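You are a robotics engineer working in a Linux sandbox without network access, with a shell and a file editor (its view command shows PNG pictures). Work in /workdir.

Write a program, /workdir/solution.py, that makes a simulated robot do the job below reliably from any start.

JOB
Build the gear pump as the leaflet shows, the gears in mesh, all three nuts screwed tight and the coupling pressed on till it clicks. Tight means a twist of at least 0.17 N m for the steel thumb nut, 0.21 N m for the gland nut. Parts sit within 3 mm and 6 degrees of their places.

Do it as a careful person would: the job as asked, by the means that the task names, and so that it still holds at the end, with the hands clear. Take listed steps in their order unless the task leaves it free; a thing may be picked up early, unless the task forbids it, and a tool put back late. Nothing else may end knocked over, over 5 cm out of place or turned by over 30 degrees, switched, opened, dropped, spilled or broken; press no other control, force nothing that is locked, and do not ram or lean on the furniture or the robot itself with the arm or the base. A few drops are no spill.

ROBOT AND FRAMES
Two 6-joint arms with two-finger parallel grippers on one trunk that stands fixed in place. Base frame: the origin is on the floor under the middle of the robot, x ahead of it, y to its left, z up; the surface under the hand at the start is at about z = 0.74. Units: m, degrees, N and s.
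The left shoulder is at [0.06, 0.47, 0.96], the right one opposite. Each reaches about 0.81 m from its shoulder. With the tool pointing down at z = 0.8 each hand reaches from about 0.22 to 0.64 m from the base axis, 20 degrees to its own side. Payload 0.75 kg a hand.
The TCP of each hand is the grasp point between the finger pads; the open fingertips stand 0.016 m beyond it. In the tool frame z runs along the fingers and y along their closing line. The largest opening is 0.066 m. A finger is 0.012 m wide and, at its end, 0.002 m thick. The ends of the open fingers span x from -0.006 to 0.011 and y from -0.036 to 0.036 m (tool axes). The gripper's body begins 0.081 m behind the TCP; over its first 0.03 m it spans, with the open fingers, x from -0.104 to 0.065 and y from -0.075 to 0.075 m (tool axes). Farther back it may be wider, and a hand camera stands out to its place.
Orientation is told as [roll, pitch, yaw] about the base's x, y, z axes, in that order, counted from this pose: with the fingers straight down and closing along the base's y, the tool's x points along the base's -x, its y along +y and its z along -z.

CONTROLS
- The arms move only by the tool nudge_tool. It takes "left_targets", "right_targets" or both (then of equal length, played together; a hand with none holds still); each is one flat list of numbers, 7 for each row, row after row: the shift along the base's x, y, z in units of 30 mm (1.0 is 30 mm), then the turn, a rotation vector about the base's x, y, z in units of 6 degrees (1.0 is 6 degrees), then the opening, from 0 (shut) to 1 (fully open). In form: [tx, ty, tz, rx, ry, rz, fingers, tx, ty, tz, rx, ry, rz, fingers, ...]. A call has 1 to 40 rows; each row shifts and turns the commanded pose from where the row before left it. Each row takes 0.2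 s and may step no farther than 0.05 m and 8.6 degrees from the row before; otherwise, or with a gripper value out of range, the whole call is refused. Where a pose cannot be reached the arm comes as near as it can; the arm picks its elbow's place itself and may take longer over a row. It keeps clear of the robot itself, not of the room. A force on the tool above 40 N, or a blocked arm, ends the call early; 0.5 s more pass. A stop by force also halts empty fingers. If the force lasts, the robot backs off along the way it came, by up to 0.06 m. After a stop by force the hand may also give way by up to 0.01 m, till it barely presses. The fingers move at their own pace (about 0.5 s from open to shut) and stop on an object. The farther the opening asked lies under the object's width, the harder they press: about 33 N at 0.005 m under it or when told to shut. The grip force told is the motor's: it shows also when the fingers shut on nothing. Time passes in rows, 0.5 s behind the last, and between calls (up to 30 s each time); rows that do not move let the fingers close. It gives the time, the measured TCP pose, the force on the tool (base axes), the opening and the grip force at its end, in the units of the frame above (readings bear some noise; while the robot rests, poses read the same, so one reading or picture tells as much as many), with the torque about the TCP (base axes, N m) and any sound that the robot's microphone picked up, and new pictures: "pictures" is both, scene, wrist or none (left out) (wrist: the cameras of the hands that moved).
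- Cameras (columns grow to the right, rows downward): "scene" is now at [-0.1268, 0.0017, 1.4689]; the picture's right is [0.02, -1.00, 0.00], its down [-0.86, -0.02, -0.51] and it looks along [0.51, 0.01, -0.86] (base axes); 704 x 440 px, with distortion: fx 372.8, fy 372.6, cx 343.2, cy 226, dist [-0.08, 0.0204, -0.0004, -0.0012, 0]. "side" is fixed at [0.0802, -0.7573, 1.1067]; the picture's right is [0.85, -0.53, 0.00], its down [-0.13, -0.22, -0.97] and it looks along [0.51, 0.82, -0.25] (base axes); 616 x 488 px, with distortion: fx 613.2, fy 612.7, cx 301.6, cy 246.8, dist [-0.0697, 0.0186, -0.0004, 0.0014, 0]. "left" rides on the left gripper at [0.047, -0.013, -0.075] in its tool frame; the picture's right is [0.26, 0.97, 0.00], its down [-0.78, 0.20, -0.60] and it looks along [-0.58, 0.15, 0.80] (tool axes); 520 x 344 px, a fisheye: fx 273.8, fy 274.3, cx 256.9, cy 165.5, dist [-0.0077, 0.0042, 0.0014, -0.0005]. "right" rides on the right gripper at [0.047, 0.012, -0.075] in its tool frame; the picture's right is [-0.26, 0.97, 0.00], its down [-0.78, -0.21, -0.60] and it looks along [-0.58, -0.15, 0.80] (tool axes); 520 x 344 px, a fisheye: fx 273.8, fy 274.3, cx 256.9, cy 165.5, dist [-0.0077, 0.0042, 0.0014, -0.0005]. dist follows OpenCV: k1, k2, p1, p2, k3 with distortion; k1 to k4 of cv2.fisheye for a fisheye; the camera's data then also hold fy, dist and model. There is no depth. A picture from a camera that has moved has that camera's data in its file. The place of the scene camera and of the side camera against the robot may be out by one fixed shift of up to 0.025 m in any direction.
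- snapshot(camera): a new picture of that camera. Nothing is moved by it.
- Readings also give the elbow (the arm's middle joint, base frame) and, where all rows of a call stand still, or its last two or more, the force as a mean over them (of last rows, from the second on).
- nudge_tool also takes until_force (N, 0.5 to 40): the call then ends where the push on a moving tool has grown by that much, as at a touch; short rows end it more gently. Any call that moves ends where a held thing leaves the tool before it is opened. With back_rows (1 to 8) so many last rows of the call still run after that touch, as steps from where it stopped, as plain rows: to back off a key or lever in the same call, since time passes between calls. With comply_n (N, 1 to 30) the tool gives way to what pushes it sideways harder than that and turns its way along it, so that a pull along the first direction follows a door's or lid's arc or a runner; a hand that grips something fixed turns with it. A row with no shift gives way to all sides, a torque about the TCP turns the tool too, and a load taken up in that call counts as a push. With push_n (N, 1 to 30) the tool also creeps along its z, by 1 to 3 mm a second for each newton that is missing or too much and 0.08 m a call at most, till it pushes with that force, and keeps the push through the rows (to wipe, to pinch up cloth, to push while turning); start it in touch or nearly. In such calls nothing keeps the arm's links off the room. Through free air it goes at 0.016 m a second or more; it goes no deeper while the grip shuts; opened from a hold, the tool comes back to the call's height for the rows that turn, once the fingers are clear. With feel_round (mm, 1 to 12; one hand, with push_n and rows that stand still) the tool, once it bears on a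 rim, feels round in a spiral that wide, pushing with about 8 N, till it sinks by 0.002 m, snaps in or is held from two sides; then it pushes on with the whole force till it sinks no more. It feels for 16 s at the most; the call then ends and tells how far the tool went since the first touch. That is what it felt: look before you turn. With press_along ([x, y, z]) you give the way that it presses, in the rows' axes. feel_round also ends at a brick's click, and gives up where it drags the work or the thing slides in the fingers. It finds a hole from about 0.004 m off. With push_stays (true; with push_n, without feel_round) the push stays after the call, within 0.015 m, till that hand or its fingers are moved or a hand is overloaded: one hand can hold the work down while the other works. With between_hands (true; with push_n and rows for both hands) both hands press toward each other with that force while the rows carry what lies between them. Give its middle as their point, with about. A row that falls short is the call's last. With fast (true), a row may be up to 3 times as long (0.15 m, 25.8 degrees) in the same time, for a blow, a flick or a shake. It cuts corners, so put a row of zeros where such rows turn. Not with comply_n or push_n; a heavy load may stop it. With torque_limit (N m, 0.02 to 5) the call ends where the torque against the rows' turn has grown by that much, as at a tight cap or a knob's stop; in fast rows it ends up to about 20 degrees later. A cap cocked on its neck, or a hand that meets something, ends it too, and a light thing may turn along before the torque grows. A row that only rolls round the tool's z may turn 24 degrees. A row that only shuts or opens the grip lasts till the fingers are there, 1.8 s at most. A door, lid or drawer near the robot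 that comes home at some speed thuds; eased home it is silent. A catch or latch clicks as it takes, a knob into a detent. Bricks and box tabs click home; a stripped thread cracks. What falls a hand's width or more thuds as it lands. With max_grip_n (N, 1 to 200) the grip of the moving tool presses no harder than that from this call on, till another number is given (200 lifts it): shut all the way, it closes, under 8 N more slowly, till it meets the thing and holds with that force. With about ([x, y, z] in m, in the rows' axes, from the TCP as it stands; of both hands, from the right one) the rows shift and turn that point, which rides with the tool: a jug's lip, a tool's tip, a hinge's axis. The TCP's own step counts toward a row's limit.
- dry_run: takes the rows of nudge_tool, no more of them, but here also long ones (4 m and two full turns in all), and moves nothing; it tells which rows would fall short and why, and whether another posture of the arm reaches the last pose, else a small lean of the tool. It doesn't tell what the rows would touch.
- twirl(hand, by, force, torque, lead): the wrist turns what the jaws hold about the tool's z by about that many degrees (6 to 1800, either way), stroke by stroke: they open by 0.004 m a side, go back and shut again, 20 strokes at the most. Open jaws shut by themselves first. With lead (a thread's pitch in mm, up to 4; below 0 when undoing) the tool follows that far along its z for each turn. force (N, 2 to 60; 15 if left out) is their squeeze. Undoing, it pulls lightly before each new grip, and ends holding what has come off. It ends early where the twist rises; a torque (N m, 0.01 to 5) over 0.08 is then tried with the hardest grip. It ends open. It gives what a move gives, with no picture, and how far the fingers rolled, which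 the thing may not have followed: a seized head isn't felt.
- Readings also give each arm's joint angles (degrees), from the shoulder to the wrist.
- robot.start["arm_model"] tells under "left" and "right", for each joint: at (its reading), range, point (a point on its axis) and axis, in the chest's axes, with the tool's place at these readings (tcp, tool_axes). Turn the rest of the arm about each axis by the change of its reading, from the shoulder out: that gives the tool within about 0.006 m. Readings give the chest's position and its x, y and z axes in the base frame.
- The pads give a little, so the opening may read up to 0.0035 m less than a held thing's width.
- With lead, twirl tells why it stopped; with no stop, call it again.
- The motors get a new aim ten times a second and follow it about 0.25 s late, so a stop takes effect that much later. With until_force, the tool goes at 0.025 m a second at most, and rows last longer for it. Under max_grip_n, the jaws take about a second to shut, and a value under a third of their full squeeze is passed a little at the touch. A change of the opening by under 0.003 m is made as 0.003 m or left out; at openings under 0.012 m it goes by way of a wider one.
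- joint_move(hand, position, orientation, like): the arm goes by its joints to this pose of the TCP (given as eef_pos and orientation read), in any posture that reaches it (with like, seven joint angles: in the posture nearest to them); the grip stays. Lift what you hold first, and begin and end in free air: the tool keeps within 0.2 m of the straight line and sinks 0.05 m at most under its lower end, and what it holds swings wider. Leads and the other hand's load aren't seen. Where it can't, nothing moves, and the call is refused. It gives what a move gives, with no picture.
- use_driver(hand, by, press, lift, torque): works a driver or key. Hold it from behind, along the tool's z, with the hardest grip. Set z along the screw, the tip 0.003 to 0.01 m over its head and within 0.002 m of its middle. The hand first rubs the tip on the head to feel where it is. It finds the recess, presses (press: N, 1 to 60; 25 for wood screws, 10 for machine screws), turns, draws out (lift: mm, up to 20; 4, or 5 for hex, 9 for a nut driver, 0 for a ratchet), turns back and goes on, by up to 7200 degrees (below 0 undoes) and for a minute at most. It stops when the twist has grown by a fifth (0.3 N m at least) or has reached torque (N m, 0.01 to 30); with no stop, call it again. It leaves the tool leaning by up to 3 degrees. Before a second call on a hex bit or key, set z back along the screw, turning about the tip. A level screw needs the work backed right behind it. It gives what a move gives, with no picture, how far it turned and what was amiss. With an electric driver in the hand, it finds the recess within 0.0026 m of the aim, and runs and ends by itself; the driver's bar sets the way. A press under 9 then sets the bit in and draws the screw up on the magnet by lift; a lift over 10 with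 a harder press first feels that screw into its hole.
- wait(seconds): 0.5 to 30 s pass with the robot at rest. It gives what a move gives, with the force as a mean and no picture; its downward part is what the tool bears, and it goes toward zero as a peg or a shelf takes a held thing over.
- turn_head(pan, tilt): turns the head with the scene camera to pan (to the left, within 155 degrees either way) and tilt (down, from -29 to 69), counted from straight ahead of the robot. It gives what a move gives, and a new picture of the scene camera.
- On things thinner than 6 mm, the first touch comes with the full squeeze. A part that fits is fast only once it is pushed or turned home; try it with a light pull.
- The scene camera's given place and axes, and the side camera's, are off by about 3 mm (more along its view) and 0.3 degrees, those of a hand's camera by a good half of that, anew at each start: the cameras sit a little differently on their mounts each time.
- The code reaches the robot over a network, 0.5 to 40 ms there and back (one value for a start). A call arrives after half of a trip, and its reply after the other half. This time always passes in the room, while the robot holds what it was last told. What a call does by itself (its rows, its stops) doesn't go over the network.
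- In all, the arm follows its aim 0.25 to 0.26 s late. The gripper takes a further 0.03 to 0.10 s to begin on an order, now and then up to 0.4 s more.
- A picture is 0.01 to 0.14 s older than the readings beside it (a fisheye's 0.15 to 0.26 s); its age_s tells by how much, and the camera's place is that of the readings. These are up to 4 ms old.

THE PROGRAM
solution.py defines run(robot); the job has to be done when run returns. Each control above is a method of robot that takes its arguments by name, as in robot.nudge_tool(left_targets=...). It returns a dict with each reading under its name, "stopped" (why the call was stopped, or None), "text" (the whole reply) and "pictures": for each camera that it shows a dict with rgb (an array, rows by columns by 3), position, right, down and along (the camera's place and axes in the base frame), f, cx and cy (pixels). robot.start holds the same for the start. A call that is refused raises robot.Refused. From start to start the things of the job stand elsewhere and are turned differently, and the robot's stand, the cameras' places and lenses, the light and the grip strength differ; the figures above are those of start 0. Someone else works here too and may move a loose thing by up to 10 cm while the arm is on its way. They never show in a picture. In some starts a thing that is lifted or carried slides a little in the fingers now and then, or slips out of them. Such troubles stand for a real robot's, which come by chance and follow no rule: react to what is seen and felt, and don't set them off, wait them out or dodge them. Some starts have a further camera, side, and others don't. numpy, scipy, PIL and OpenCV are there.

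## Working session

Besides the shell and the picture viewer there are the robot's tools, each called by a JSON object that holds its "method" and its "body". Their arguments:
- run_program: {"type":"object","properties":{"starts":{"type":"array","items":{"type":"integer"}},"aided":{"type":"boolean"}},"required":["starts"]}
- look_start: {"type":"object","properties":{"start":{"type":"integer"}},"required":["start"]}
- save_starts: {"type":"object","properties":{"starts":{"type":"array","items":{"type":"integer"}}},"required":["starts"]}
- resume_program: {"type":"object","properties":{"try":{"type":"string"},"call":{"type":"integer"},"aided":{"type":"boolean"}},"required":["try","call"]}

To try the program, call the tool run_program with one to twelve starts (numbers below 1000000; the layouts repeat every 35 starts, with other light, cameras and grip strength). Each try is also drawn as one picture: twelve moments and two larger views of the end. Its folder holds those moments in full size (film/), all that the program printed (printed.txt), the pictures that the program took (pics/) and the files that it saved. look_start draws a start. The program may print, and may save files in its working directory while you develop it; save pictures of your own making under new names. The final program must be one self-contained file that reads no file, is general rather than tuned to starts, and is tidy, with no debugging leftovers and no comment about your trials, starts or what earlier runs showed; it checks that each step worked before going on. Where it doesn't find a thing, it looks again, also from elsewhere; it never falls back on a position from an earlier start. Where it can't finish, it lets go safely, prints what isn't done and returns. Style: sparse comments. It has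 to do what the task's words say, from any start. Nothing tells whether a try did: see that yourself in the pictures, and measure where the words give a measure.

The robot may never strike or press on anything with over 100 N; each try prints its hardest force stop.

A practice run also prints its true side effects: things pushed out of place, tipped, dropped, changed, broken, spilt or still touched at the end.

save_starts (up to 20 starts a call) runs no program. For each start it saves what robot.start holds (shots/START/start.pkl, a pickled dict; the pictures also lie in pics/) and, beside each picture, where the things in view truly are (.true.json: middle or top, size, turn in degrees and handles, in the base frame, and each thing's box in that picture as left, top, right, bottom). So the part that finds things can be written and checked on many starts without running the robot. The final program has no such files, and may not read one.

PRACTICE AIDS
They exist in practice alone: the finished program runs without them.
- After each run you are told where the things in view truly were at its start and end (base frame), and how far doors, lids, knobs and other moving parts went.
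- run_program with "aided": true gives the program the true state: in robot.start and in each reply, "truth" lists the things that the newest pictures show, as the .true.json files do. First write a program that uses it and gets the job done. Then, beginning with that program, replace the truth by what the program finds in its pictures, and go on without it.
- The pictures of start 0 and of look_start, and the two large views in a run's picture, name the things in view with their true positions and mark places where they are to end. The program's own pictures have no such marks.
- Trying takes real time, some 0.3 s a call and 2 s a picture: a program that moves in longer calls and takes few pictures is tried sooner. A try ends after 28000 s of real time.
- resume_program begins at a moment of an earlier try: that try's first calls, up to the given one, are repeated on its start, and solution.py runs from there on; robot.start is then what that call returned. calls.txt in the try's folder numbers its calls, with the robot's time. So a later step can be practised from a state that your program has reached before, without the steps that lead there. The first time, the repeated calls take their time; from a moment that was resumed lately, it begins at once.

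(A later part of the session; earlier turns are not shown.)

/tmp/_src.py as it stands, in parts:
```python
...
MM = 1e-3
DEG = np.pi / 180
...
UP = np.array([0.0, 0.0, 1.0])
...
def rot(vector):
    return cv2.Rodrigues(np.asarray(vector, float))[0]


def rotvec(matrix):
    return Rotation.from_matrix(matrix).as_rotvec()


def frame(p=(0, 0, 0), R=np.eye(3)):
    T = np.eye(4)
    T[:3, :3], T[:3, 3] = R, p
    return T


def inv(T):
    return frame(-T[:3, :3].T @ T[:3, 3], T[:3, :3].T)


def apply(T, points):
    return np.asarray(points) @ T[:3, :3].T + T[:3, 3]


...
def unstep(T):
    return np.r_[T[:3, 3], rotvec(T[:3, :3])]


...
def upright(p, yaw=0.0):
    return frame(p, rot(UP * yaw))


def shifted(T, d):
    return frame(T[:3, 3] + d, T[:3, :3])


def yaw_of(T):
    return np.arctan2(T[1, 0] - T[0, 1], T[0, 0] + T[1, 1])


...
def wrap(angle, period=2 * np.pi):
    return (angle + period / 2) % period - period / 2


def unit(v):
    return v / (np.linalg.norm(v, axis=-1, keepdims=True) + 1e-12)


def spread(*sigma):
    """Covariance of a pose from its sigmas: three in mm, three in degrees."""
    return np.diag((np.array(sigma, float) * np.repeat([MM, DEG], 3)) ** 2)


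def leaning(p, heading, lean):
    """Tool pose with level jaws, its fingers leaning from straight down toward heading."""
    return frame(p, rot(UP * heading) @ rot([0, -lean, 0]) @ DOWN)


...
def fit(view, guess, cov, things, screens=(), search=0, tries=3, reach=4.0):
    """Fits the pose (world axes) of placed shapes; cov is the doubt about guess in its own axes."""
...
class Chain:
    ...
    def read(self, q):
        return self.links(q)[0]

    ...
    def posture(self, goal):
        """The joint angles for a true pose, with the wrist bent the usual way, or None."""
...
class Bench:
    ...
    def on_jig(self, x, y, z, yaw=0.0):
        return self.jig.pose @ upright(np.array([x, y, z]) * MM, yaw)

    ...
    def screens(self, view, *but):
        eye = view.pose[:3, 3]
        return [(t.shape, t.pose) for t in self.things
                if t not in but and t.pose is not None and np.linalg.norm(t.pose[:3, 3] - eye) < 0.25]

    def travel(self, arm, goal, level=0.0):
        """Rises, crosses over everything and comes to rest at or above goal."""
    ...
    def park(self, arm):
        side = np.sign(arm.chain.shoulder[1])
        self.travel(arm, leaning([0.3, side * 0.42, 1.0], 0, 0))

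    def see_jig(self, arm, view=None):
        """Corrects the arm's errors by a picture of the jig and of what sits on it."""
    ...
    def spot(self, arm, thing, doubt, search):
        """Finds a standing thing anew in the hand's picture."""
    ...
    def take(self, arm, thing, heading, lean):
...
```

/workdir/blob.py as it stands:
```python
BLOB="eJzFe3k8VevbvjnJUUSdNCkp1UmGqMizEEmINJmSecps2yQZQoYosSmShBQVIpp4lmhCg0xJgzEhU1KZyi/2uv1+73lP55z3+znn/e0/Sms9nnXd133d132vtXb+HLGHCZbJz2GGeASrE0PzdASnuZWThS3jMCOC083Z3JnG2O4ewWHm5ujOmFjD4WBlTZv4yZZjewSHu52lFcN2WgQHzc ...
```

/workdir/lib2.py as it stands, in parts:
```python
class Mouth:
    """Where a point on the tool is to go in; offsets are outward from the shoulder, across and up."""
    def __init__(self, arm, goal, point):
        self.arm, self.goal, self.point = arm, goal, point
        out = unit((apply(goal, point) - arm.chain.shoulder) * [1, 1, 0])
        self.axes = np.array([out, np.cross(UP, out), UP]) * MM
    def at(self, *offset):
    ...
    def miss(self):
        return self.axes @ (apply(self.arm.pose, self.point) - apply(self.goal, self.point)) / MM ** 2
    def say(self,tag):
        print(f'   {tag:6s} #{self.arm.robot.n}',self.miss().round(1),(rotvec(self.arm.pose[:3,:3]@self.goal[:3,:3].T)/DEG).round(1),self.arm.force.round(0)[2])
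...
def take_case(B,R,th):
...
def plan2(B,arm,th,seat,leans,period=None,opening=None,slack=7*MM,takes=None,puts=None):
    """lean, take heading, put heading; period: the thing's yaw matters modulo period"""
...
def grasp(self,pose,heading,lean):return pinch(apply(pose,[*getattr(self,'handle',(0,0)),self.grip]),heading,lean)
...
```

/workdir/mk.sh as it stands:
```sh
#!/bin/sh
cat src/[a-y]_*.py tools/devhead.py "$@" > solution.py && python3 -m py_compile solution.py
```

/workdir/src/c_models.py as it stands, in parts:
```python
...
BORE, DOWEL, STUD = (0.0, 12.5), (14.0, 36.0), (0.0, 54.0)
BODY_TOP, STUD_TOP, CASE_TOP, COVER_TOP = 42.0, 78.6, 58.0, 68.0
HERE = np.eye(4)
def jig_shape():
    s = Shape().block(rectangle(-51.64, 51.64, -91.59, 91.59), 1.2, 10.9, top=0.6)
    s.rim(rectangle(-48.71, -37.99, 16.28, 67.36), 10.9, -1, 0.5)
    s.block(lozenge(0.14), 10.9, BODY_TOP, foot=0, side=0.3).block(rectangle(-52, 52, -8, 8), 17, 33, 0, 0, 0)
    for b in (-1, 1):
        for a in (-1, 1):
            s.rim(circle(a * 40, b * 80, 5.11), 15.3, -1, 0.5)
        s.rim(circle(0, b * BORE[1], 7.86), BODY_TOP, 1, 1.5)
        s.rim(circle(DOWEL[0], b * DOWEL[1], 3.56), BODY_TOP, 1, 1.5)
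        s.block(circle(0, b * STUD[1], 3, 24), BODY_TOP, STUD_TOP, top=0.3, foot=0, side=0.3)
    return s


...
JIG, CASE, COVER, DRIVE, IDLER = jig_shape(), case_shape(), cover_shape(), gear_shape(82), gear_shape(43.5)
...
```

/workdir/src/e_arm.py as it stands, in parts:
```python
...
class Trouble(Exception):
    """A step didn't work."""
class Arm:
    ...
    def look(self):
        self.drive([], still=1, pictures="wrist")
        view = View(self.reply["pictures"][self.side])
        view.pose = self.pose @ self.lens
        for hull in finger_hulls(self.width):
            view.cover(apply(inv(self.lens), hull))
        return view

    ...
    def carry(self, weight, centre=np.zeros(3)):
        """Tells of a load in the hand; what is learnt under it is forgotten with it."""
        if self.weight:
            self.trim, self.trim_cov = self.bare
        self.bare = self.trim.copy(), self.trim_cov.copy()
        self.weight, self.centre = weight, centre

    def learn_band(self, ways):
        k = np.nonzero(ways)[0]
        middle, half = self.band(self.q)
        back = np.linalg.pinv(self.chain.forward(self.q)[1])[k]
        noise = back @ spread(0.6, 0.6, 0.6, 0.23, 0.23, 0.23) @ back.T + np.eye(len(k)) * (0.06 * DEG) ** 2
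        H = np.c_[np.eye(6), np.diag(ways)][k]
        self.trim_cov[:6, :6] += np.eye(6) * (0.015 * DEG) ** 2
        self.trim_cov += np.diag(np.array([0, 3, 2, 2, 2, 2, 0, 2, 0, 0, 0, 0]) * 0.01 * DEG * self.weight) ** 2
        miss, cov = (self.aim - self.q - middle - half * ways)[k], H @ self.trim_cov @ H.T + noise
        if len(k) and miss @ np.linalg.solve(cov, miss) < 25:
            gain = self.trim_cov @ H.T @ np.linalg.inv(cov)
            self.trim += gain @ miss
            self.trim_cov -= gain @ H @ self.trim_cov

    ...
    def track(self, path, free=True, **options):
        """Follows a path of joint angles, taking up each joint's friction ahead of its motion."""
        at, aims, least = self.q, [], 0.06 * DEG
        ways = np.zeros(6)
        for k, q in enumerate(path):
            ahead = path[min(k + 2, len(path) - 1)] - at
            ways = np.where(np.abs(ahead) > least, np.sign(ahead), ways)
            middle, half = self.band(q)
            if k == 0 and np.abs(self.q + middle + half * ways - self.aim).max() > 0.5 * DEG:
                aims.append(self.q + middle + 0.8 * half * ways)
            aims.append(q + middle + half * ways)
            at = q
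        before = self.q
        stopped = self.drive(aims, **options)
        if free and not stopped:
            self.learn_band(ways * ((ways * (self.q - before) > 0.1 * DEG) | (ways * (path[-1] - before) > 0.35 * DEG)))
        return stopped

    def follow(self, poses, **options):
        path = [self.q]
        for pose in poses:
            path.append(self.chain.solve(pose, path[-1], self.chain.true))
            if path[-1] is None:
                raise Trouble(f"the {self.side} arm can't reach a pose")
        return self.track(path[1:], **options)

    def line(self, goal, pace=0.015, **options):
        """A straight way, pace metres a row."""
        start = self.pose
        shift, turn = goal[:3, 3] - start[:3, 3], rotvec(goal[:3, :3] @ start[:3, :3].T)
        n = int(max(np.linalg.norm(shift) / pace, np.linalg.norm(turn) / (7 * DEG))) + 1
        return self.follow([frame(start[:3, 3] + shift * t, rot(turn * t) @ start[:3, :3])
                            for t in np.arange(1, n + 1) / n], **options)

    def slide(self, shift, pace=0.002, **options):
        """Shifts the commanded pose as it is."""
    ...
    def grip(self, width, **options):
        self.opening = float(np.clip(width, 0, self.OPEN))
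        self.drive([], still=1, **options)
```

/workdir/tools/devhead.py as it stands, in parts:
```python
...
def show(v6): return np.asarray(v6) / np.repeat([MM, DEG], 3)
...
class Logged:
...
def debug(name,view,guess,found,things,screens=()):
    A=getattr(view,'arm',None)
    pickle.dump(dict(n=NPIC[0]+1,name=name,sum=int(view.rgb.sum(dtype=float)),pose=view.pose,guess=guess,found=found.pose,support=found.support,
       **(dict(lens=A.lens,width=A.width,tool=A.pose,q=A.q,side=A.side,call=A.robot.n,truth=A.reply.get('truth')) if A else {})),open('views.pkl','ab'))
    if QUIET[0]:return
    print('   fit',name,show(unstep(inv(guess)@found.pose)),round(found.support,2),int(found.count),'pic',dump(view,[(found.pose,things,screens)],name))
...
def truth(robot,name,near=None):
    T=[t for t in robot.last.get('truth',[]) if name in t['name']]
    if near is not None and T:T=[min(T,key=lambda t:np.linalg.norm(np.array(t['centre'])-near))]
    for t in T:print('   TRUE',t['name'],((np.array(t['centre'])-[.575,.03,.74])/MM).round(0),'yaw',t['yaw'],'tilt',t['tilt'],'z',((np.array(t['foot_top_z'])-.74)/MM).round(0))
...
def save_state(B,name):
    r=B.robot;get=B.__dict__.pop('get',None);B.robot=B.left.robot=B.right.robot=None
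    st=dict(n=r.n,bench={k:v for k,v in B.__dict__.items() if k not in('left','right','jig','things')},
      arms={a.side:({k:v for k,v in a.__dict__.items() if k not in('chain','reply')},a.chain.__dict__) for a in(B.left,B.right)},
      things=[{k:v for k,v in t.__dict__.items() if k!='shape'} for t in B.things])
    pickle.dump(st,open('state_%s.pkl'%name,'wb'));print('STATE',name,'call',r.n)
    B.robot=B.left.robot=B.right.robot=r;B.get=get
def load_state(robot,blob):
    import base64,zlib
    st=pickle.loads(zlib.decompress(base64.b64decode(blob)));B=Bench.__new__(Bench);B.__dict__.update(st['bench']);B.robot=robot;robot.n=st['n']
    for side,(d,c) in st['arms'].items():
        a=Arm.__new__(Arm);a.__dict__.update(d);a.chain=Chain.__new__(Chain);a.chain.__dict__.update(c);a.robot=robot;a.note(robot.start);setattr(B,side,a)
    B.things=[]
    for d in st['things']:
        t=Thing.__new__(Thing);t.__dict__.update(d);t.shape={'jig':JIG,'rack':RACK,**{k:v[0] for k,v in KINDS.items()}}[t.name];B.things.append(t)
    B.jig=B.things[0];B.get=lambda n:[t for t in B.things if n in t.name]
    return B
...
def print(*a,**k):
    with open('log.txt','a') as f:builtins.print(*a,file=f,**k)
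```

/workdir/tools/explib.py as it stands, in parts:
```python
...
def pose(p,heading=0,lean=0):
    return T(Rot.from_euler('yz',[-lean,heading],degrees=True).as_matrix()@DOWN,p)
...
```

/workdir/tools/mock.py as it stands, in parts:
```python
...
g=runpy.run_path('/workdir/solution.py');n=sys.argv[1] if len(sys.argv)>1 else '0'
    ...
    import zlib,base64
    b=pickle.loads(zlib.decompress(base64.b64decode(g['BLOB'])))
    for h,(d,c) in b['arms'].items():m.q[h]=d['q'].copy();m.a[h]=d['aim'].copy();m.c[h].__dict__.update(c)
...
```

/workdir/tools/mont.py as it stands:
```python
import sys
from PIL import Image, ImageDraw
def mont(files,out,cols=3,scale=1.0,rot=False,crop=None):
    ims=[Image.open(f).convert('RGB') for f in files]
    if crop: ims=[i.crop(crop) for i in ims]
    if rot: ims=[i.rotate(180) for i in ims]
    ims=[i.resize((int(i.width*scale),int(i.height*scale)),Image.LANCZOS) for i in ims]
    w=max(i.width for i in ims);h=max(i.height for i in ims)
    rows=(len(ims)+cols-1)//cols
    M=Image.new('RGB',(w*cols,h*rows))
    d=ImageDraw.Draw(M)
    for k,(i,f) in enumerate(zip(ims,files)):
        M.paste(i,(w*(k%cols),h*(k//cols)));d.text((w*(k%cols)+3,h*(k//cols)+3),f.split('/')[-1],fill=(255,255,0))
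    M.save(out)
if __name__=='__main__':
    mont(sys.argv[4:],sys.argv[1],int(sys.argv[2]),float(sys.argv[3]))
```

```bash
cd /workdir
python3 - <<'E'
s=open('src/e_arm.py').read()
s=s.replace("self.learn_band(ways * ((ways * (self.q - before) > 0.1 * DEG) | (ways * (path[-1] - before) > 0.35 * DEG)))","self.learn_band(ways * (ways * (self.q - before) > 0.1 * DEG))")
s=s.replace("np.array([0, 3, 2, 2, 2, 2, 0, 2, 0, 0, 0, 0])","np.array([0, 2, 1, 1, 1, 2, 0, 0, 0, 0, 0, 0])")
open('src/e_arm.py','w').write(s)
s=open('src/c_models.py').read()
s=s.replace("42.0, 78.6, 58.0","42.0, 80.0, 58.0").replace("BODY_TOP, STUD_TOP, top=0.3","BODY_TOP, STUD_TOP - 1.4, top=0.3")
open('src/c_models.py','w').write(s)
E
cat >> lib2.py <<'E'
def rake(B,m,side=0,short=4,reach=3.5,press=3,need=2.5):
    A=m.arm
    A.line(m.at(-short-.7,side,4),.003);m.say('near')
    side-=.5*(m.miss()[1]-side)
    A.follow([m.at(-short+.1*k,side,4-(4+press)*k/4) for k in range(1,5)],free=False);m.say('land');x=-short+.4
    while m.miss()[2]>-1 and m.miss()[0]<reach and x<reach+4:
        A.slide(np.array([1.5,.5*(side-m.miss()[1]),-.4])@m.axes,.0004);x+=1.5;m.say('rake')
    w=m.miss()
    if -need-1<w[2]<=-1:
        A.follow([m.at(w[0],w[1],w[2]-k) for k in(3,4,5)],free=False);m.say('press')
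    return m.miss()[2]<-need
E
cat > exp19.py <<'E'
def case_on(B,A,th):
    robot=B.robot;held=take_case(B,A,th)
    S=B.on_jig(0,0,STUD_TOP);N=np.array([0,-54*MM,0]);F=-N
    def at(z,tilt=0,yaw=0,x=0,y=0):return S@frame(N+np.array([x,y,z])*MM,rot([tilt*DEG,0,yaw*DEG]))@frame(-N)@inv(held)
    def where(tag):
        T=inv(S)@A.pose@held;n,f=(apply(T,N)-N)/MM,(apply(T,F)-F)/MM
        print(f'  {tag:6s} #{robot.n}',n.round(1),f.round(1),'roll %.1f'%(rotvec(T[:3,:3])[1]/DEG),A.force.round(0));return n,f
    def see():
        nonlocal held
        th.pose=A.pose@held;v=A.look();B.see_jig(A,v);g=A.pose@held;things=[(CASE,HERE)]
        f=fit(v,g,spread(.5,.5,.5,1,1,.5),things,[],4);debug('case',v,g,f,things);held=inv(A.pose)@f.pose
    B.travel(A,at(45,4,0,-5,-5));A.line(at(28,4,0,-5,-5));see();A.line(at(16,4,0,-4,-4),.006);see();where('high')
    m=Mouth(A,at(0,4),apply(held,N))
    if not rake(B,m):raise Trouble('near hole')
    n,f=where('in');x,y=n[:2]
    A.follow([at(-6,t,0,x,y) for t in np.linspace(4,-1,7)[1:]],free=False);n,f=where('level')
    for a in(1,-1,2,-2,3,-3):
        if f[2]<-2.5:break
        y0=-(f[0]-n[0])/108/DEG;A.follow([at(-6,-1,u,x,y) for u in np.linspace(y0,a,6)[1:]],free=False);n,f=where('yaw%d'%a)
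    if f[2]>-2.5:raise Trouble('far hole')
    for z in(-12,-20,-30,-40):
        A.line(at(z,0,-(f[0]-n[0])/108/DEG,*n[:2]),.002,free=False);n,f=where('z%d'%z)
    A.grip(.052);A.carry(0);A.line(shifted(A.pose,[0,0,.02]),.005);A.line(shifted(A.pose,[0,0,.03]),.015)
    th.pose=B.on_jig(0,0,42);B.spot(A,th,spread(1,1,3,1,1,1),8);print('seat',show(unstep(inv(B.on_jig(0,0,42))@th.pose)))
    th.pose=B.on_jig(0,0,42);B.park(A)
def run(robot):
    robot=Logged(robot);B=load_state(robot,BLOB);L,R=B.left,B.right;QUIET[0]=1
    case_on(B,R,B.get('case')[0]);save_state(B,'case')
E
./mk.sh blob.py lib1.py lib2.py exp19.py && python3 tools/mock.py 2>&1 | tail -5; grep -v fit /tmp/mock/log.txt | tail -3
```

```text
  z-40   #180 [ -0.1  -1.1 -40.1] [  0.4  -1.1 -40. ] roll -0.1 [ 0. -0. -1.]
seat [0. 0. 0. 0. 0. 0.]
STATE case call 186
```

```bash
cd /workdir && cat > tools/blob.py <<'E'
import sys,zlib,base64
print('BLOB=%r'%[base64.b64encode(zlib.compress(open(f,'rb').read())).decode() for f in sys.argv[1:]])
E
python3 - <<'E'
s=open('tools/devhead.py').read()
s=s.replace("    st=pickle.loads(zlib.decompress(base64.b64decode(blob)));","""    st=min((pickle.loads(zlib.decompress(base64.b64decode(b))) for b in blob),key=lambda s:sum(np.abs(d['q']/DEG-np.delete(robot.start[h+'_joint angles'],2)).sum() for h,(d,c) in s['arms'].items()))
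    """)
open('tools/devhead.py','w').write(s)
s=open('tools/mock.py').read()
s=s.replace("b64decode(g['BLOB'])","b64decode(g['BLOB'][0])")
open('tools/mock.py','w').write(s)
E
python3 tools/blob.py runs/023_start?/state_pins.pkl > blob.py && ./mk.sh blob.py lib1.py lib2.py exp19.py && python3 tools/mock.py 2>&1 | tail -5; grep -v fit /tmp/mock/log.txt | tail -2
```

```text
seat [0. 0. 0. 0. 0. 0.]
STATE case call 186
```

{"method": "resume_program", "body": {"try": "023_start0", "call": 152}}

```text
start 0: the program ran to its end; ended at 271 s after 35 calls; force stops 0; side effects: none; picture: runs/031_start0/film.png
truly, at the start (base frame, m): dowel pin middle [0.585, 0.25, 0.76], turned -90.0 degrees; dowel pin middle [0.585, 0.202, 0.76], turned -90.0 degrees; carbon bush middle [0.416, 0.087, 0.747], turned -119.0 degrees; carbon bush middle [0.363, 0.126, 0.747], turned -54.0 degrees; gear case middle [0.494, -0.177, 0.748], turned -93.0 degrees; drive gear middle [0.585, 0.364, 0.785], turned -79.0 degrees; idler gear middle [0.585, 0.304, 0.766], turned -79.0 degrees; pump cover middle [0.658, -0.192, 0.752], turned -77.0 degrees; shaft seal middle [0.473, 0.183, 0.747], turned -88.0 degrees; steel thumb nut middle [0.388, -0.088, 0.75], turned -84.0 degrees; steel thumb nut middle [0.313, -0.071, 0.75], turned -68.0 degrees; gland nut middle [0.362, -0.218, 0.75], turned -69.0 degrees; shaft coupling middle [0.389, 0.285, 0.752], turned -64.0 degrees
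truly, at the end (base frame, m): dowel pin middle [0.589, -0.006, 0.787], turned -147.0 degrees; dowel pin middle [0.589, 0.066, 0.787], turned -61.0 degrees; carbon bush middle [0.575, 0.017, 0.775], turned -23.0 degrees; carbon bush middle [0.575, 0.043, 0.775], turned 53.0 degrees; gear case middle [0.574, 0.03, 0.79], turned -90.0 degrees; drive gear middle [0.585, 0.364, 0.785], turned -79.0 degrees; idler gear middle [0.585, 0.304, 0.766], turned -79.0 degrees; pump cover middle [0.658, -0.192, 0.752], turned -77.0 degrees; shaft seal middle [0.473, 0.183, 0.747], turned -88.0 degrees; steel thumb nut middle [0.388, -0.088, 0.75], turned -84.0 degrees; steel thumb nut middle [0.313, -0.071, 0.75], turned -68.0 degrees; gland nut middle [0.362, -0.218, 0.75], turned -69.0 degrees; shaft coupling middle [0.389, 0.285, 0.752], turned -64.0 degrees
```

{"method": "resume_program", "body": {"try": "023_start2", "call": 140}}

```text
start 2: the program ran to its end; ended at 250 s after 36 calls; force stops 0; side effects: none; picture: runs/032_start2/film.png
truly, at the start (base frame, m): dowel pin middle [0.585, 0.25, 0.76], turned -90.0 degrees; dowel pin middle [0.585, 0.202, 0.76], turned -90.0 degrees; carbon bush middle [0.459, 0.083, 0.747], turned -53.0 degrees; carbon bush middle [0.53, 0.208, 0.747], turned -87.0 degrees; gear case middle [0.513, -0.19, 0.748], turned -94.0 degrees; drive gear middle [0.585, 0.364, 0.785], turned -79.0 degrees; idler gear middle [0.585, 0.304, 0.766], turned -79.0 degrees; pump cover middle [0.65, -0.183, 0.752], turned -86.0 degrees; shaft seal middle [0.451, 0.297, 0.747], turned -87.0 degrees; steel thumb nut middle [0.412, -0.001, 0.75], turned -94.0 degrees; steel thumb nut middle [0.371, -0.17, 0.75],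 turned -62.0 degrees; gland nut middle [0.409, -0.269, 0.75], turned -129.0 degrees; shaft coupling middle [0.403, 0.265, 0.752], turned -78.0 degrees
truly, at the end (base frame, m): dowel pin middle [0.589, -0.006, 0.787], turned -149.0 degrees; dowel pin middle [0.589, 0.066, 0.787], turned -58.0 degrees; carbon bush middle [0.575, 0.018, 0.775], turned -96.0 degrees; carbon bush middle [0.575, 0.043, 0.775], turned -149.0 degrees; gear case middle [0.574, 0.03, 0.79], turned -90.0 degrees; drive gear middle [0.585, 0.364, 0.785], turned -79.0 degrees; idler gear middle [0.585, 0.304, 0.766], turned -79.0 degrees; pump cover middle [0.65, -0.183, 0.752], turned -86.0 degrees; shaft seal middle [0.451, 0.297, 0.747], turned -87.0 degrees; steel thumb nut middle [0.412, -0.001, 0.75], turned -94.0 degrees; steel thumb nut middle [0.371, -0.17, 0.75], turned -62.0 degrees; gland nut middle [0.409, -0.269, 0.75], turned -129.0 degrees; shaft coupling middle [0.403, 0.265, 0.752], turned -78.0 degrees
```

```bash
cd /workdir && for r in runs/031* runs/032*; do echo $r; cut -c1-130 $r/log.txt; done
```

```text
runs/031_start0
  down     #160 t231 [ 0.8  -0.8   2.55] [ 0.37  0.06 -0.31] F [-5. -4.  8.] w 57.7 0.0
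  shut     #162 t233 [ 2.45 -0.31  3.48] [ 0.62 -0.39 -0.66] F [-5. -4.  8.] w 41.8 32.9
  high   #172 [-3.3 -5.6 14.3] [-2.9 -5.9 21.9] roll 0.0 [ 1.  2. -2.]
   near   #173 [-4.4 -1.6  3.9] [-0.2 -0.  -0.2] -2.0
   land   #174 [-3.3 -0.9 -0.2] [-0.1 -0.6  0.2] 1.0
   rake   #175 [-2.4 -1.  -0.2] [-0.1 -0.7  0.1] 2.0
   rake   #176 [-1.   0.2 -4. ] [-0.  -0.5  0.1] -2.0
  in     #176 [-0.9 -0.5 -4. ] [-1.  -0.8  3.4] roll -0.5 [-11. -13.  -2.]
  level  #177 [-0.7 -0.6 -6.6] [-0.5 -0.6 -7.8] roll -0.2 [-11. -13.  -3.]
  z-12   #178 [ -0.3  -0.7 -11.3] [  0.   -0.7 -11.4] roll -0.1 [ 20.  22. -10.]
  z-20   #179 [ -0.6  -0.8 -19.4] [ -0.6  -0.8 -19.7] roll -0.1 [-10. -13.   0.]
  z-30   #180 [ -0.4  -0.6 -28.2] [ -0.5  -0.6 -27.9] roll -0.2 [ 1.  2. -0.]
  z-40   #181 [ -0.   -0.3 -37.2] [ -0.   -0.3 -36.9] roll -0.4 [-6. -8.  1.]
seat [-0.2  -0.11  0.08 -0.23 -0.58 -0.6 ]
STATE case call 187
runs/032_start2
  down     #148 t209 [ 0.41 -1.05  2.82] [ 0.07 -0.22 -0.39] F [-6. -6.  7.] w 57.8 0.1
  shut     #150 t211 [ 2.27 -0.66  4.64] [ 0.2  -0.58 -0.43] F [-4. -3.  7.] w 41.7 33.3
  high   #160 [-3.4 -4.2 15.7] [-3.4 -4.4 22.9] roll 0.1 [-13. -15.  -3.]
   near   #161 [-4.8 -0.8  5. ] [-0.1  0.1  0. ] -2.0
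   land   #162 [-2.5 -1.  -0.1] [-0.2 -0.1 -0.1] 0.0
   rake   #163 [-1.5 -0.9 -0.3] [-0.1 -0.2 -0.1] -2.0
   rake   #164 [-0.4  0.2 -3.4] [-0.2 -0.  -0.3] -3.0
   press  #165 [-0.5  0.5 -7.5] [-0.  -0.  -0.1] -0.0
  in     #165 [-0.7  0.1 -7.5] [-0.5 -0.2 -0.1] roll -0.0 [ 0.  2. -0.]
  level  #166 [-0.8 -1.1 -5.6] [-0.5 -1.1 -6.9] roll 0.2 [-10. -12.  -3.]
  z-12   #167 [ -0.8  -0.8 -13.6] [ -0.4  -0.8 -13.9] roll -0.0 [ 22.  26. -12.]
  z-20   #168 [ -0.9  -1.  -19. ] [ -0.8  -1.  -19.3] roll -0.1 [-9. -9. -0.]
  z-30   #169 [ -0.8  -0.6 -28.3] [ -0.9  -0.6 -28.4] roll 0.0 [-3. -2. -0.]
  z-40   #170 [ -0.8  -0.8 -37.8] [ -0.5  -0.8 -37.5] roll -0.1 [-7. -9.  0.]
seat [-0.41 -0.29 -0.04 -0.24  0.13 -0.8 ]
STATE case call 176
```

```bash
cd /workdir && python3 - <<'E'
s=open('lib2.py').read()
s=s.replace('''    def __init__(self, arm, goal, point):
        self.arm, self.goal, self.point = arm, goal, point
        out = unit((apply(goal, point) - arm.chain.shoulder) * [1, 1, 0])
''','''    def __init__(self, arm, goal, point, way=None):
        self.arm, self.goal, self.point = arm, goal, point
        out = unit((apply(goal, point) - arm.chain.shoulder) * [1, 1, 0]) if way is None else rot(UP * way)[:, 0]
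''')
s+='''
def centred(held,grip=0):
    P=frame([0,0,grip]);T=held@P;z=T[:3,2];R=rot(np.cross(z,unit(z*[1,0,1])))@T[:3,:3]
    return frame(T[:3,3]*[1,0,1],R)@inv(P)
def inhand2(B,A,th,held,v,spin=0.01):
    P=frame([0,0,th.grip+4*MM]);g=A.pose@held@P;things=[(th.shape,inv(P))];sc=B.screens(v,th)
    R=np.kron(np.eye(2),g[:3,:3].T@upright([0,0,0],np.arctan2(A.pose[1,1],A.pose[0,1])-np.pi/2)[:3,:3])
    f=fit(v,g,R@spread(.5,.3,.5,.7,5,spin)@R.T,things,sc,search=4);debug('held '+th.name,v,g,f,things,sc)
    return centred(inv(A.pose)@f.pose@inv(P),th.grip+4*MM)
def tipped(S,foot,way,tilt):
    """S tilted about its local point foot, the top toward way"""
    p=apply(S,foot);return frame(p,rot(rot(UP*way)[:,1]*tilt*DEG))@frame(-p)@S
'''
open('lib2.py','w').write(s)
E
cat > exp20.py <<'E'
def gear_in(B,A,th,y,phase=None):
    robot=B.robot;S=B.on_jig(0,y,47,phase or 0);seat=B.on_jig(0,y,31,phase or 0);foot=np.array([0,0,.011]);th.width=8*MM
    c,p=plan2(B,A,th,seat,(34,38,42,45),None if phase is None else 36*DEG,slack=5*MM,puts=np.arange(-90,15,4)*DEG);print(th.name,c,np.array(p)/DEG,A.chain.posture(th.grasp(seat,p[2],p[0]))/DEG)
    held=centred(B.take(A,th,p[1],p[0]),th.grip);A.carry(.8,held[:3,3])
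    A.line(shifted(A.pose,[0,0,.02]),.004);A.line(shifted(A.pose,[0,0,.03]),.015);th.pose=None
    held=inhand2(B,A,th,held,A.look(),3)
    if phase is None:
        T=leaning([0,0,0],p[2],p[0])@held;S=B.on_jig(0,y,47,yaw_of(T))
    else:
        T=leaning([0,0,0],p[2],p[0])@held;S=B.on_jig(0,y,47,yaw_of(T)+wrap(phase-yaw_of(T),36*DEG))
    way=-10*DEG;tilt=4;S0=S
    def mouth(t=tilt):return Mouth(A,tipped(S,foot,way,t)@inv(held),apply(held,foot),way)
    B.travel(A,mouth().at(-3,0,55),B.table+.17);A.line(mouth().at(-3,0,38));B.see_jig(A)
    for k,turn in enumerate((0,0,7,-7,14,-14) if phase is not None else (0,0,0,0)):
        S=S0@upright([0,0,0],turn*DEG)
        A.line(mouth().at(-3,0,20),.006);A.line(mouth().at(-3,0,12),.004);v=A.look();B.see_jig(A,v);held=inhand2(B,A,th,held,v,2)
        m=mouth();rake(B,m,short=2,reach=2,need=1.5);w=m.miss();truth(robot,th.name)
        if w[2]<-.8:
            A.follow([mouth(t).at(w[0],w[1],w[2]-1-3*(1-t/tilt)) for t in np.linspace(tilt,0,6)[1:]],free=False);m=mouth(0);m.say('up')
            for z in(-9,-14,-19):
                w=m.miss();A.line(m.at(*w[:2],z),.0015,free=False);m.say('down')
                if m.miss()[2]>z+4.5:break
            if m.miss()[2]<-9:break
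    else:raise Trouble('gear')
    T=A.pose@held;A.grip(th.width+6*MM);A.carry(0);A.line(shifted(A.pose,[0,0,.012]),.004);A.line(shifted(A.pose,np.array([0,0,.02])-A.pose[:3,2]*.02),.01)
    th.pose=B.on_jig(0,y,31,yaw_of(T));g=th.pose;B.spot(A,th,spread(.4,.4,2,.3,.3,4),0);truth(robot,th.name);th.pose=B.on_jig(0,y,31,yaw_of(th.pose))
def run(robot):
    robot=Logged(robot);B=load_state(robot,BLOB);L,R=B.left,B.right;QUIET[0]=0
    d,i=B.get('drive')[0],B.get('idler')[0]
    gear_in(B,L,d,12.5);print('phase',yaw_of(d.pose)/DEG);save_state(B,'drive')
    # a tooth of the drive gear at -90+e needs a gap of the idler at 90-e
    gear_in(B,L,i,-12.5,18*DEG-yaw_of(d.pose));B.park(L);save_state(B,'gears')
E
python3 tools/blob.py runs/03[12]_*/state_case.pkl > blob.py && ./mk.sh blob.py lib1.py lib2.py exp20.py && python3 tools/mock.py 2>&1 | tail -5; grep -v fit /tmp/mock/log.txt
```

```text
drive gear 1.5493592711642905 [ 42.    60.51 -18.  ] [ 44.82  52.24  62.97 -35.29  31.91  50.33]
  shut     #196 t11 [-0.07 -0.73  0.16] [-0.11 -0.06 -0.1 ] F [-0. -0. -0.] w 7.0 0.0
   near   #207 [-3.1 -0.2  3.7] [-0.  0. -0.] -0.0
   land   #208 [-1.4 -0.9 -2.1] [-0.1 -0.1 -0.1] -0.0
   press  #209 [-0.7 -1.2 -6.2] [-0.2 -0.1  0. ] -0.0
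   up     #210 [-0.2 -1.  -8.1] [-0.2 -0.1  0. ] -0.0
   down   #211 [-0.  -1.6 -8.4] [-0.1 -0.  -0.1] -0.0
   down   #212 [  0.5  -1.5 -13.3] [-0.1 -0.1  0. ] -0.0
   down   #213 [  0.9  -1.9 -18.3] [-0.1 -0.1 -0. ] -0.0
phase -84.76450372685993
STATE drive call 217
idler gear 4.363254867461981 [45.   68.24 -2.  ] [ 50.3   62.21  44.61 -43.84  49.92  69.21]
  shut     #227 t50 [-0.29 -0.38  0.06] [-0.05 -0.03 -0.07] F [-0. -0. -0.] w 7.0 0.0
   near   #238 [-2.1  0.2  6. ] [-0.1 -0.1  0. ] -0.0
   land   #239 [-1.5 -0.5 -2.9] [-0.1 -0.  -0. ] -0.0
   up     #240 [-1.1 -0.3 -5.4] [-0.1 -0.1  0. ] -0.0
   down   #241 [-1.  -0.5 -8.9] [-0.1 -0.  -0. ] -0.0
   down   #242 [ -0.8  -0.7 -13.9] [-0.1 -0.  -0. ] -0.0
   down   #243 [ -0.6  -0.8 -18.9] [-0.1 -0.  -0. ] -0.0
STATE gears call 249
```

{"method": "resume_program", "body": {"try": "031_start0", "call": 187, "aided": true}}

```text
start 0: the program ran to its end; ended at 363 s after 64 calls; force stops 0; side effects: none; picture: runs/033_start0/film.png
truly, at the start (base frame, m): dowel pin middle [0.585, 0.25, 0.76], turned -90.0 degrees; dowel pin middle [0.585, 0.202, 0.76], turned -90.0 degrees; carbon bush middle [0.416, 0.087, 0.747], turned -119.0 degrees; carbon bush middle [0.363, 0.126, 0.747], turned -54.0 degrees; gear case middle [0.494, -0.177, 0.748], turned -93.0 degrees; drive gear middle [0.585, 0.364, 0.785], turned -79.0 degrees; idler gear middle [0.585, 0.304, 0.766], turned -79.0 degrees; pump cover middle [0.658, -0.192, 0.752], turned -77.0 degrees; shaft seal middle [0.473, 0.183, 0.747], turned -88.0 degrees; steel thumb nut middle [0.388, -0.088, 0.75], turned -84.0 degrees; steel thumb nut middle [0.313, -0.071, 0.75], turned -68.0 degrees; gland nut middle [0.362,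 -0.218, 0.75], turned -69.0 degrees; shaft coupling middle [0.389, 0.285, 0.752], turned -64.0 degrees
truly, at the end (base frame, m): dowel pin middle [0.589, -0.006, 0.786], turned -146.0 degrees; dowel pin middle [0.589, 0.066, 0.786], turned -61.0 degrees; carbon bush middle [0.575, 0.017, 0.775], turned -23.0 degrees; carbon bush middle [0.575, 0.043, 0.775], turned 50.0 degrees; gear case middle [0.575, 0.03, 0.79], turned -90.0 degrees; drive gear middle [0.575, 0.043, 0.811], turned -158.0 degrees; idler gear middle [0.575, 0.018, 0.792], turned -149.0 degrees; pump cover middle [0.658, -0.192, 0.752], turned -77.0 degrees; shaft seal middle [0.473, 0.183, 0.747], turned -88.0 degrees; steel thumb nut middle [0.388, -0.088, 0.75], turned -84.0 degrees; steel thumb nut middle [0.313, -0.071, 0.75], turned -68.0 degrees; gland nut middle [0.362, -0.218, 0.75], turned -69.0 degrees; shaft coupling middle [0.389, 0.285, 0.752], turned -64.0 degrees
```

```bash
cd /workdir && for r in runs/033*; do echo $r; cut -c1-130 $r/log.txt; done
```

```text
runs/033_start0
drive gear 1.5493592711642905 [ 42.    60.51 -18.  ] [ 44.82  52.24  62.97 -35.29  31.91  50.33]
   fit drive gear [ 0.26  1.32 -0.18  0.02  0.03 -0.3 ] 0.54 76 pic 1
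   fit drive gear [-0.37 -0.22  0.51 -0.02 -0.09  0.24] 0.62 132 pic 2
   fit drive gear [ 0.17 -0.37  0.18 -0.    0.03 -0.22] 0.66 150 pic 3
  shut     #196 t284 [ 0.52  0.86 -0.82] [-0.03  0.23 -0.12] F [-8.  4.  3.] w 6.7 33.3
   fit held drive gear [-0.13 -0.05  0.42 -1.08  0.17 -0.81] 0.59 101 pic 4
   fit jig [-0.29  0.02  0.4  -0.14  0.08  0.09] 0.69 25 pic 5
   fit jig [-0.81  0.15  0.14  0.04  0.05 -0.08] 0.56 41 pic 6
   fit held drive gear [-0.14 -0.24  0.06  0.8  -0.36  0.29] 0.57 97 pic 7
   near   #207 [-2.4 -0.6  4.5] [ 0.1 -0.  -0.4] 2.0
   land   #208 [-1.3 -0.4 -0.9] [-0.2 -0.1  0.2] 4.0
   rake   #209 [-1.1 -0.4 -1. ] [-0.3 -0.1  0.2] 4.0
   rake   #210 [-0.8 -0.3 -4.7] [-0.1 -0.   0.1] 2.0
   TRUE drive gear [ 0. 13. 82.] yaw -159.0 tilt 4 z [ 40. 125.]
   up     #211 [ 0.5  0.2 -7.1] [ 0.   0.1 -0.1] -6.0
   down   #212 [-0.2  0.3 -9.8] [0.1 0.4 0. ] 3.0
   down   #213 [ -0.    0.4 -12.8] [0.  0.2 0.1] 2.0
   down   #214 [ -0.    0.1 -16.2] [ 0.1  0.2 -0. ] 6.0
   fit drive gear [-0.08  0.01 -1.    0.01 -0.04 -0.02] 0.74 30 pic 8
   TRUE drive gear [-1. 13. 71.] yaw -159.0 tilt 0 z [ 30. 112.]
phase -86.51348061089355
STATE drive call 218
idler gear 4.306945861031462 [45.   66.49 -2.  ] [ 50.32  62.12  44.77 -43.85  49.89  69.28]
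   fit idler gear [ 0.5   1.55  0.38 -0.01 -0.02  0.14] 0.63 77 pic 9
   fit idler gear [-0.23 -0.42  0.56 -0.02 -0.01 -0.01] 0.66 122 pic 10
   fit idler gear [ 0.12 -0.22  0.31 -0.03 -0.02  0.16] 0.68 135 pic 11
  shut     #228 t329 [ 1.24 -0.08  0.77] [-0.03 -0.04 -0.15] F [-10.   5.   4.] w 7.0 33.4
   fit held idler gear [-0.1  -0.06  0.37 -0.46  0.91 -0.2 ] 0.66 124 pic 12
   fit jig [-0.87 -0.03  0.23  0.02  0.89  0.76] 0.62 25 pic 13
   fit jig [ 0.1  -0.11 -0.3  -0.05 -0.17 -0.24] 0.55 48 pic 14
   fit held idler gear [-0.08 -0.15  0.04 -0.24  0.8   0.03] 0.63 119 pic 15
   near   #239 [-1.8  1.6  3.5] [0.  0.2 0.1] 2.0
   land   #240 [ 0.6 -1.1  0.4] [-0.4 -0.1  0.2] 4.0
   rake   #241 [ 0.2 -1.1 -2.9] [-0.2 -0.   0.1] 3.0
   TRUE idler gear [  0. -13.  65.] yaw -148.0 tilt 3 z [42. 88.]
   up     #242 [ 0.8 -1.  -6. ] [0.  0.3 0. ] -5.0
   down   #243 [ -0.1   0.  -11.6] [ 0.5  0.5 -0.3] 3.0
   down   #244 [  0.5  -0.  -13.2] [-0.1 -0.  -0.2] -7.0
   down   #245 [  1.4  -0.7 -15.7] [-0.2  0.  -0.3] 6.0
   fit idler gear [ 0.03 -0.02 -0.67  0.    0.    0.01] 0.57 9 pic 16
   TRUE idler gear [  0. -12.  52.] yaw -149.0 tilt 0 z [30. 73.]
STATE gears call 251
```

```bash
cd /workdir && python3 tools/mont.py pics/m.png 2 0.6 runs/033_start0/dbg/00[78].jpg runs/033_start0/dbg/01[46].jpg
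```

```text
(no output)
```

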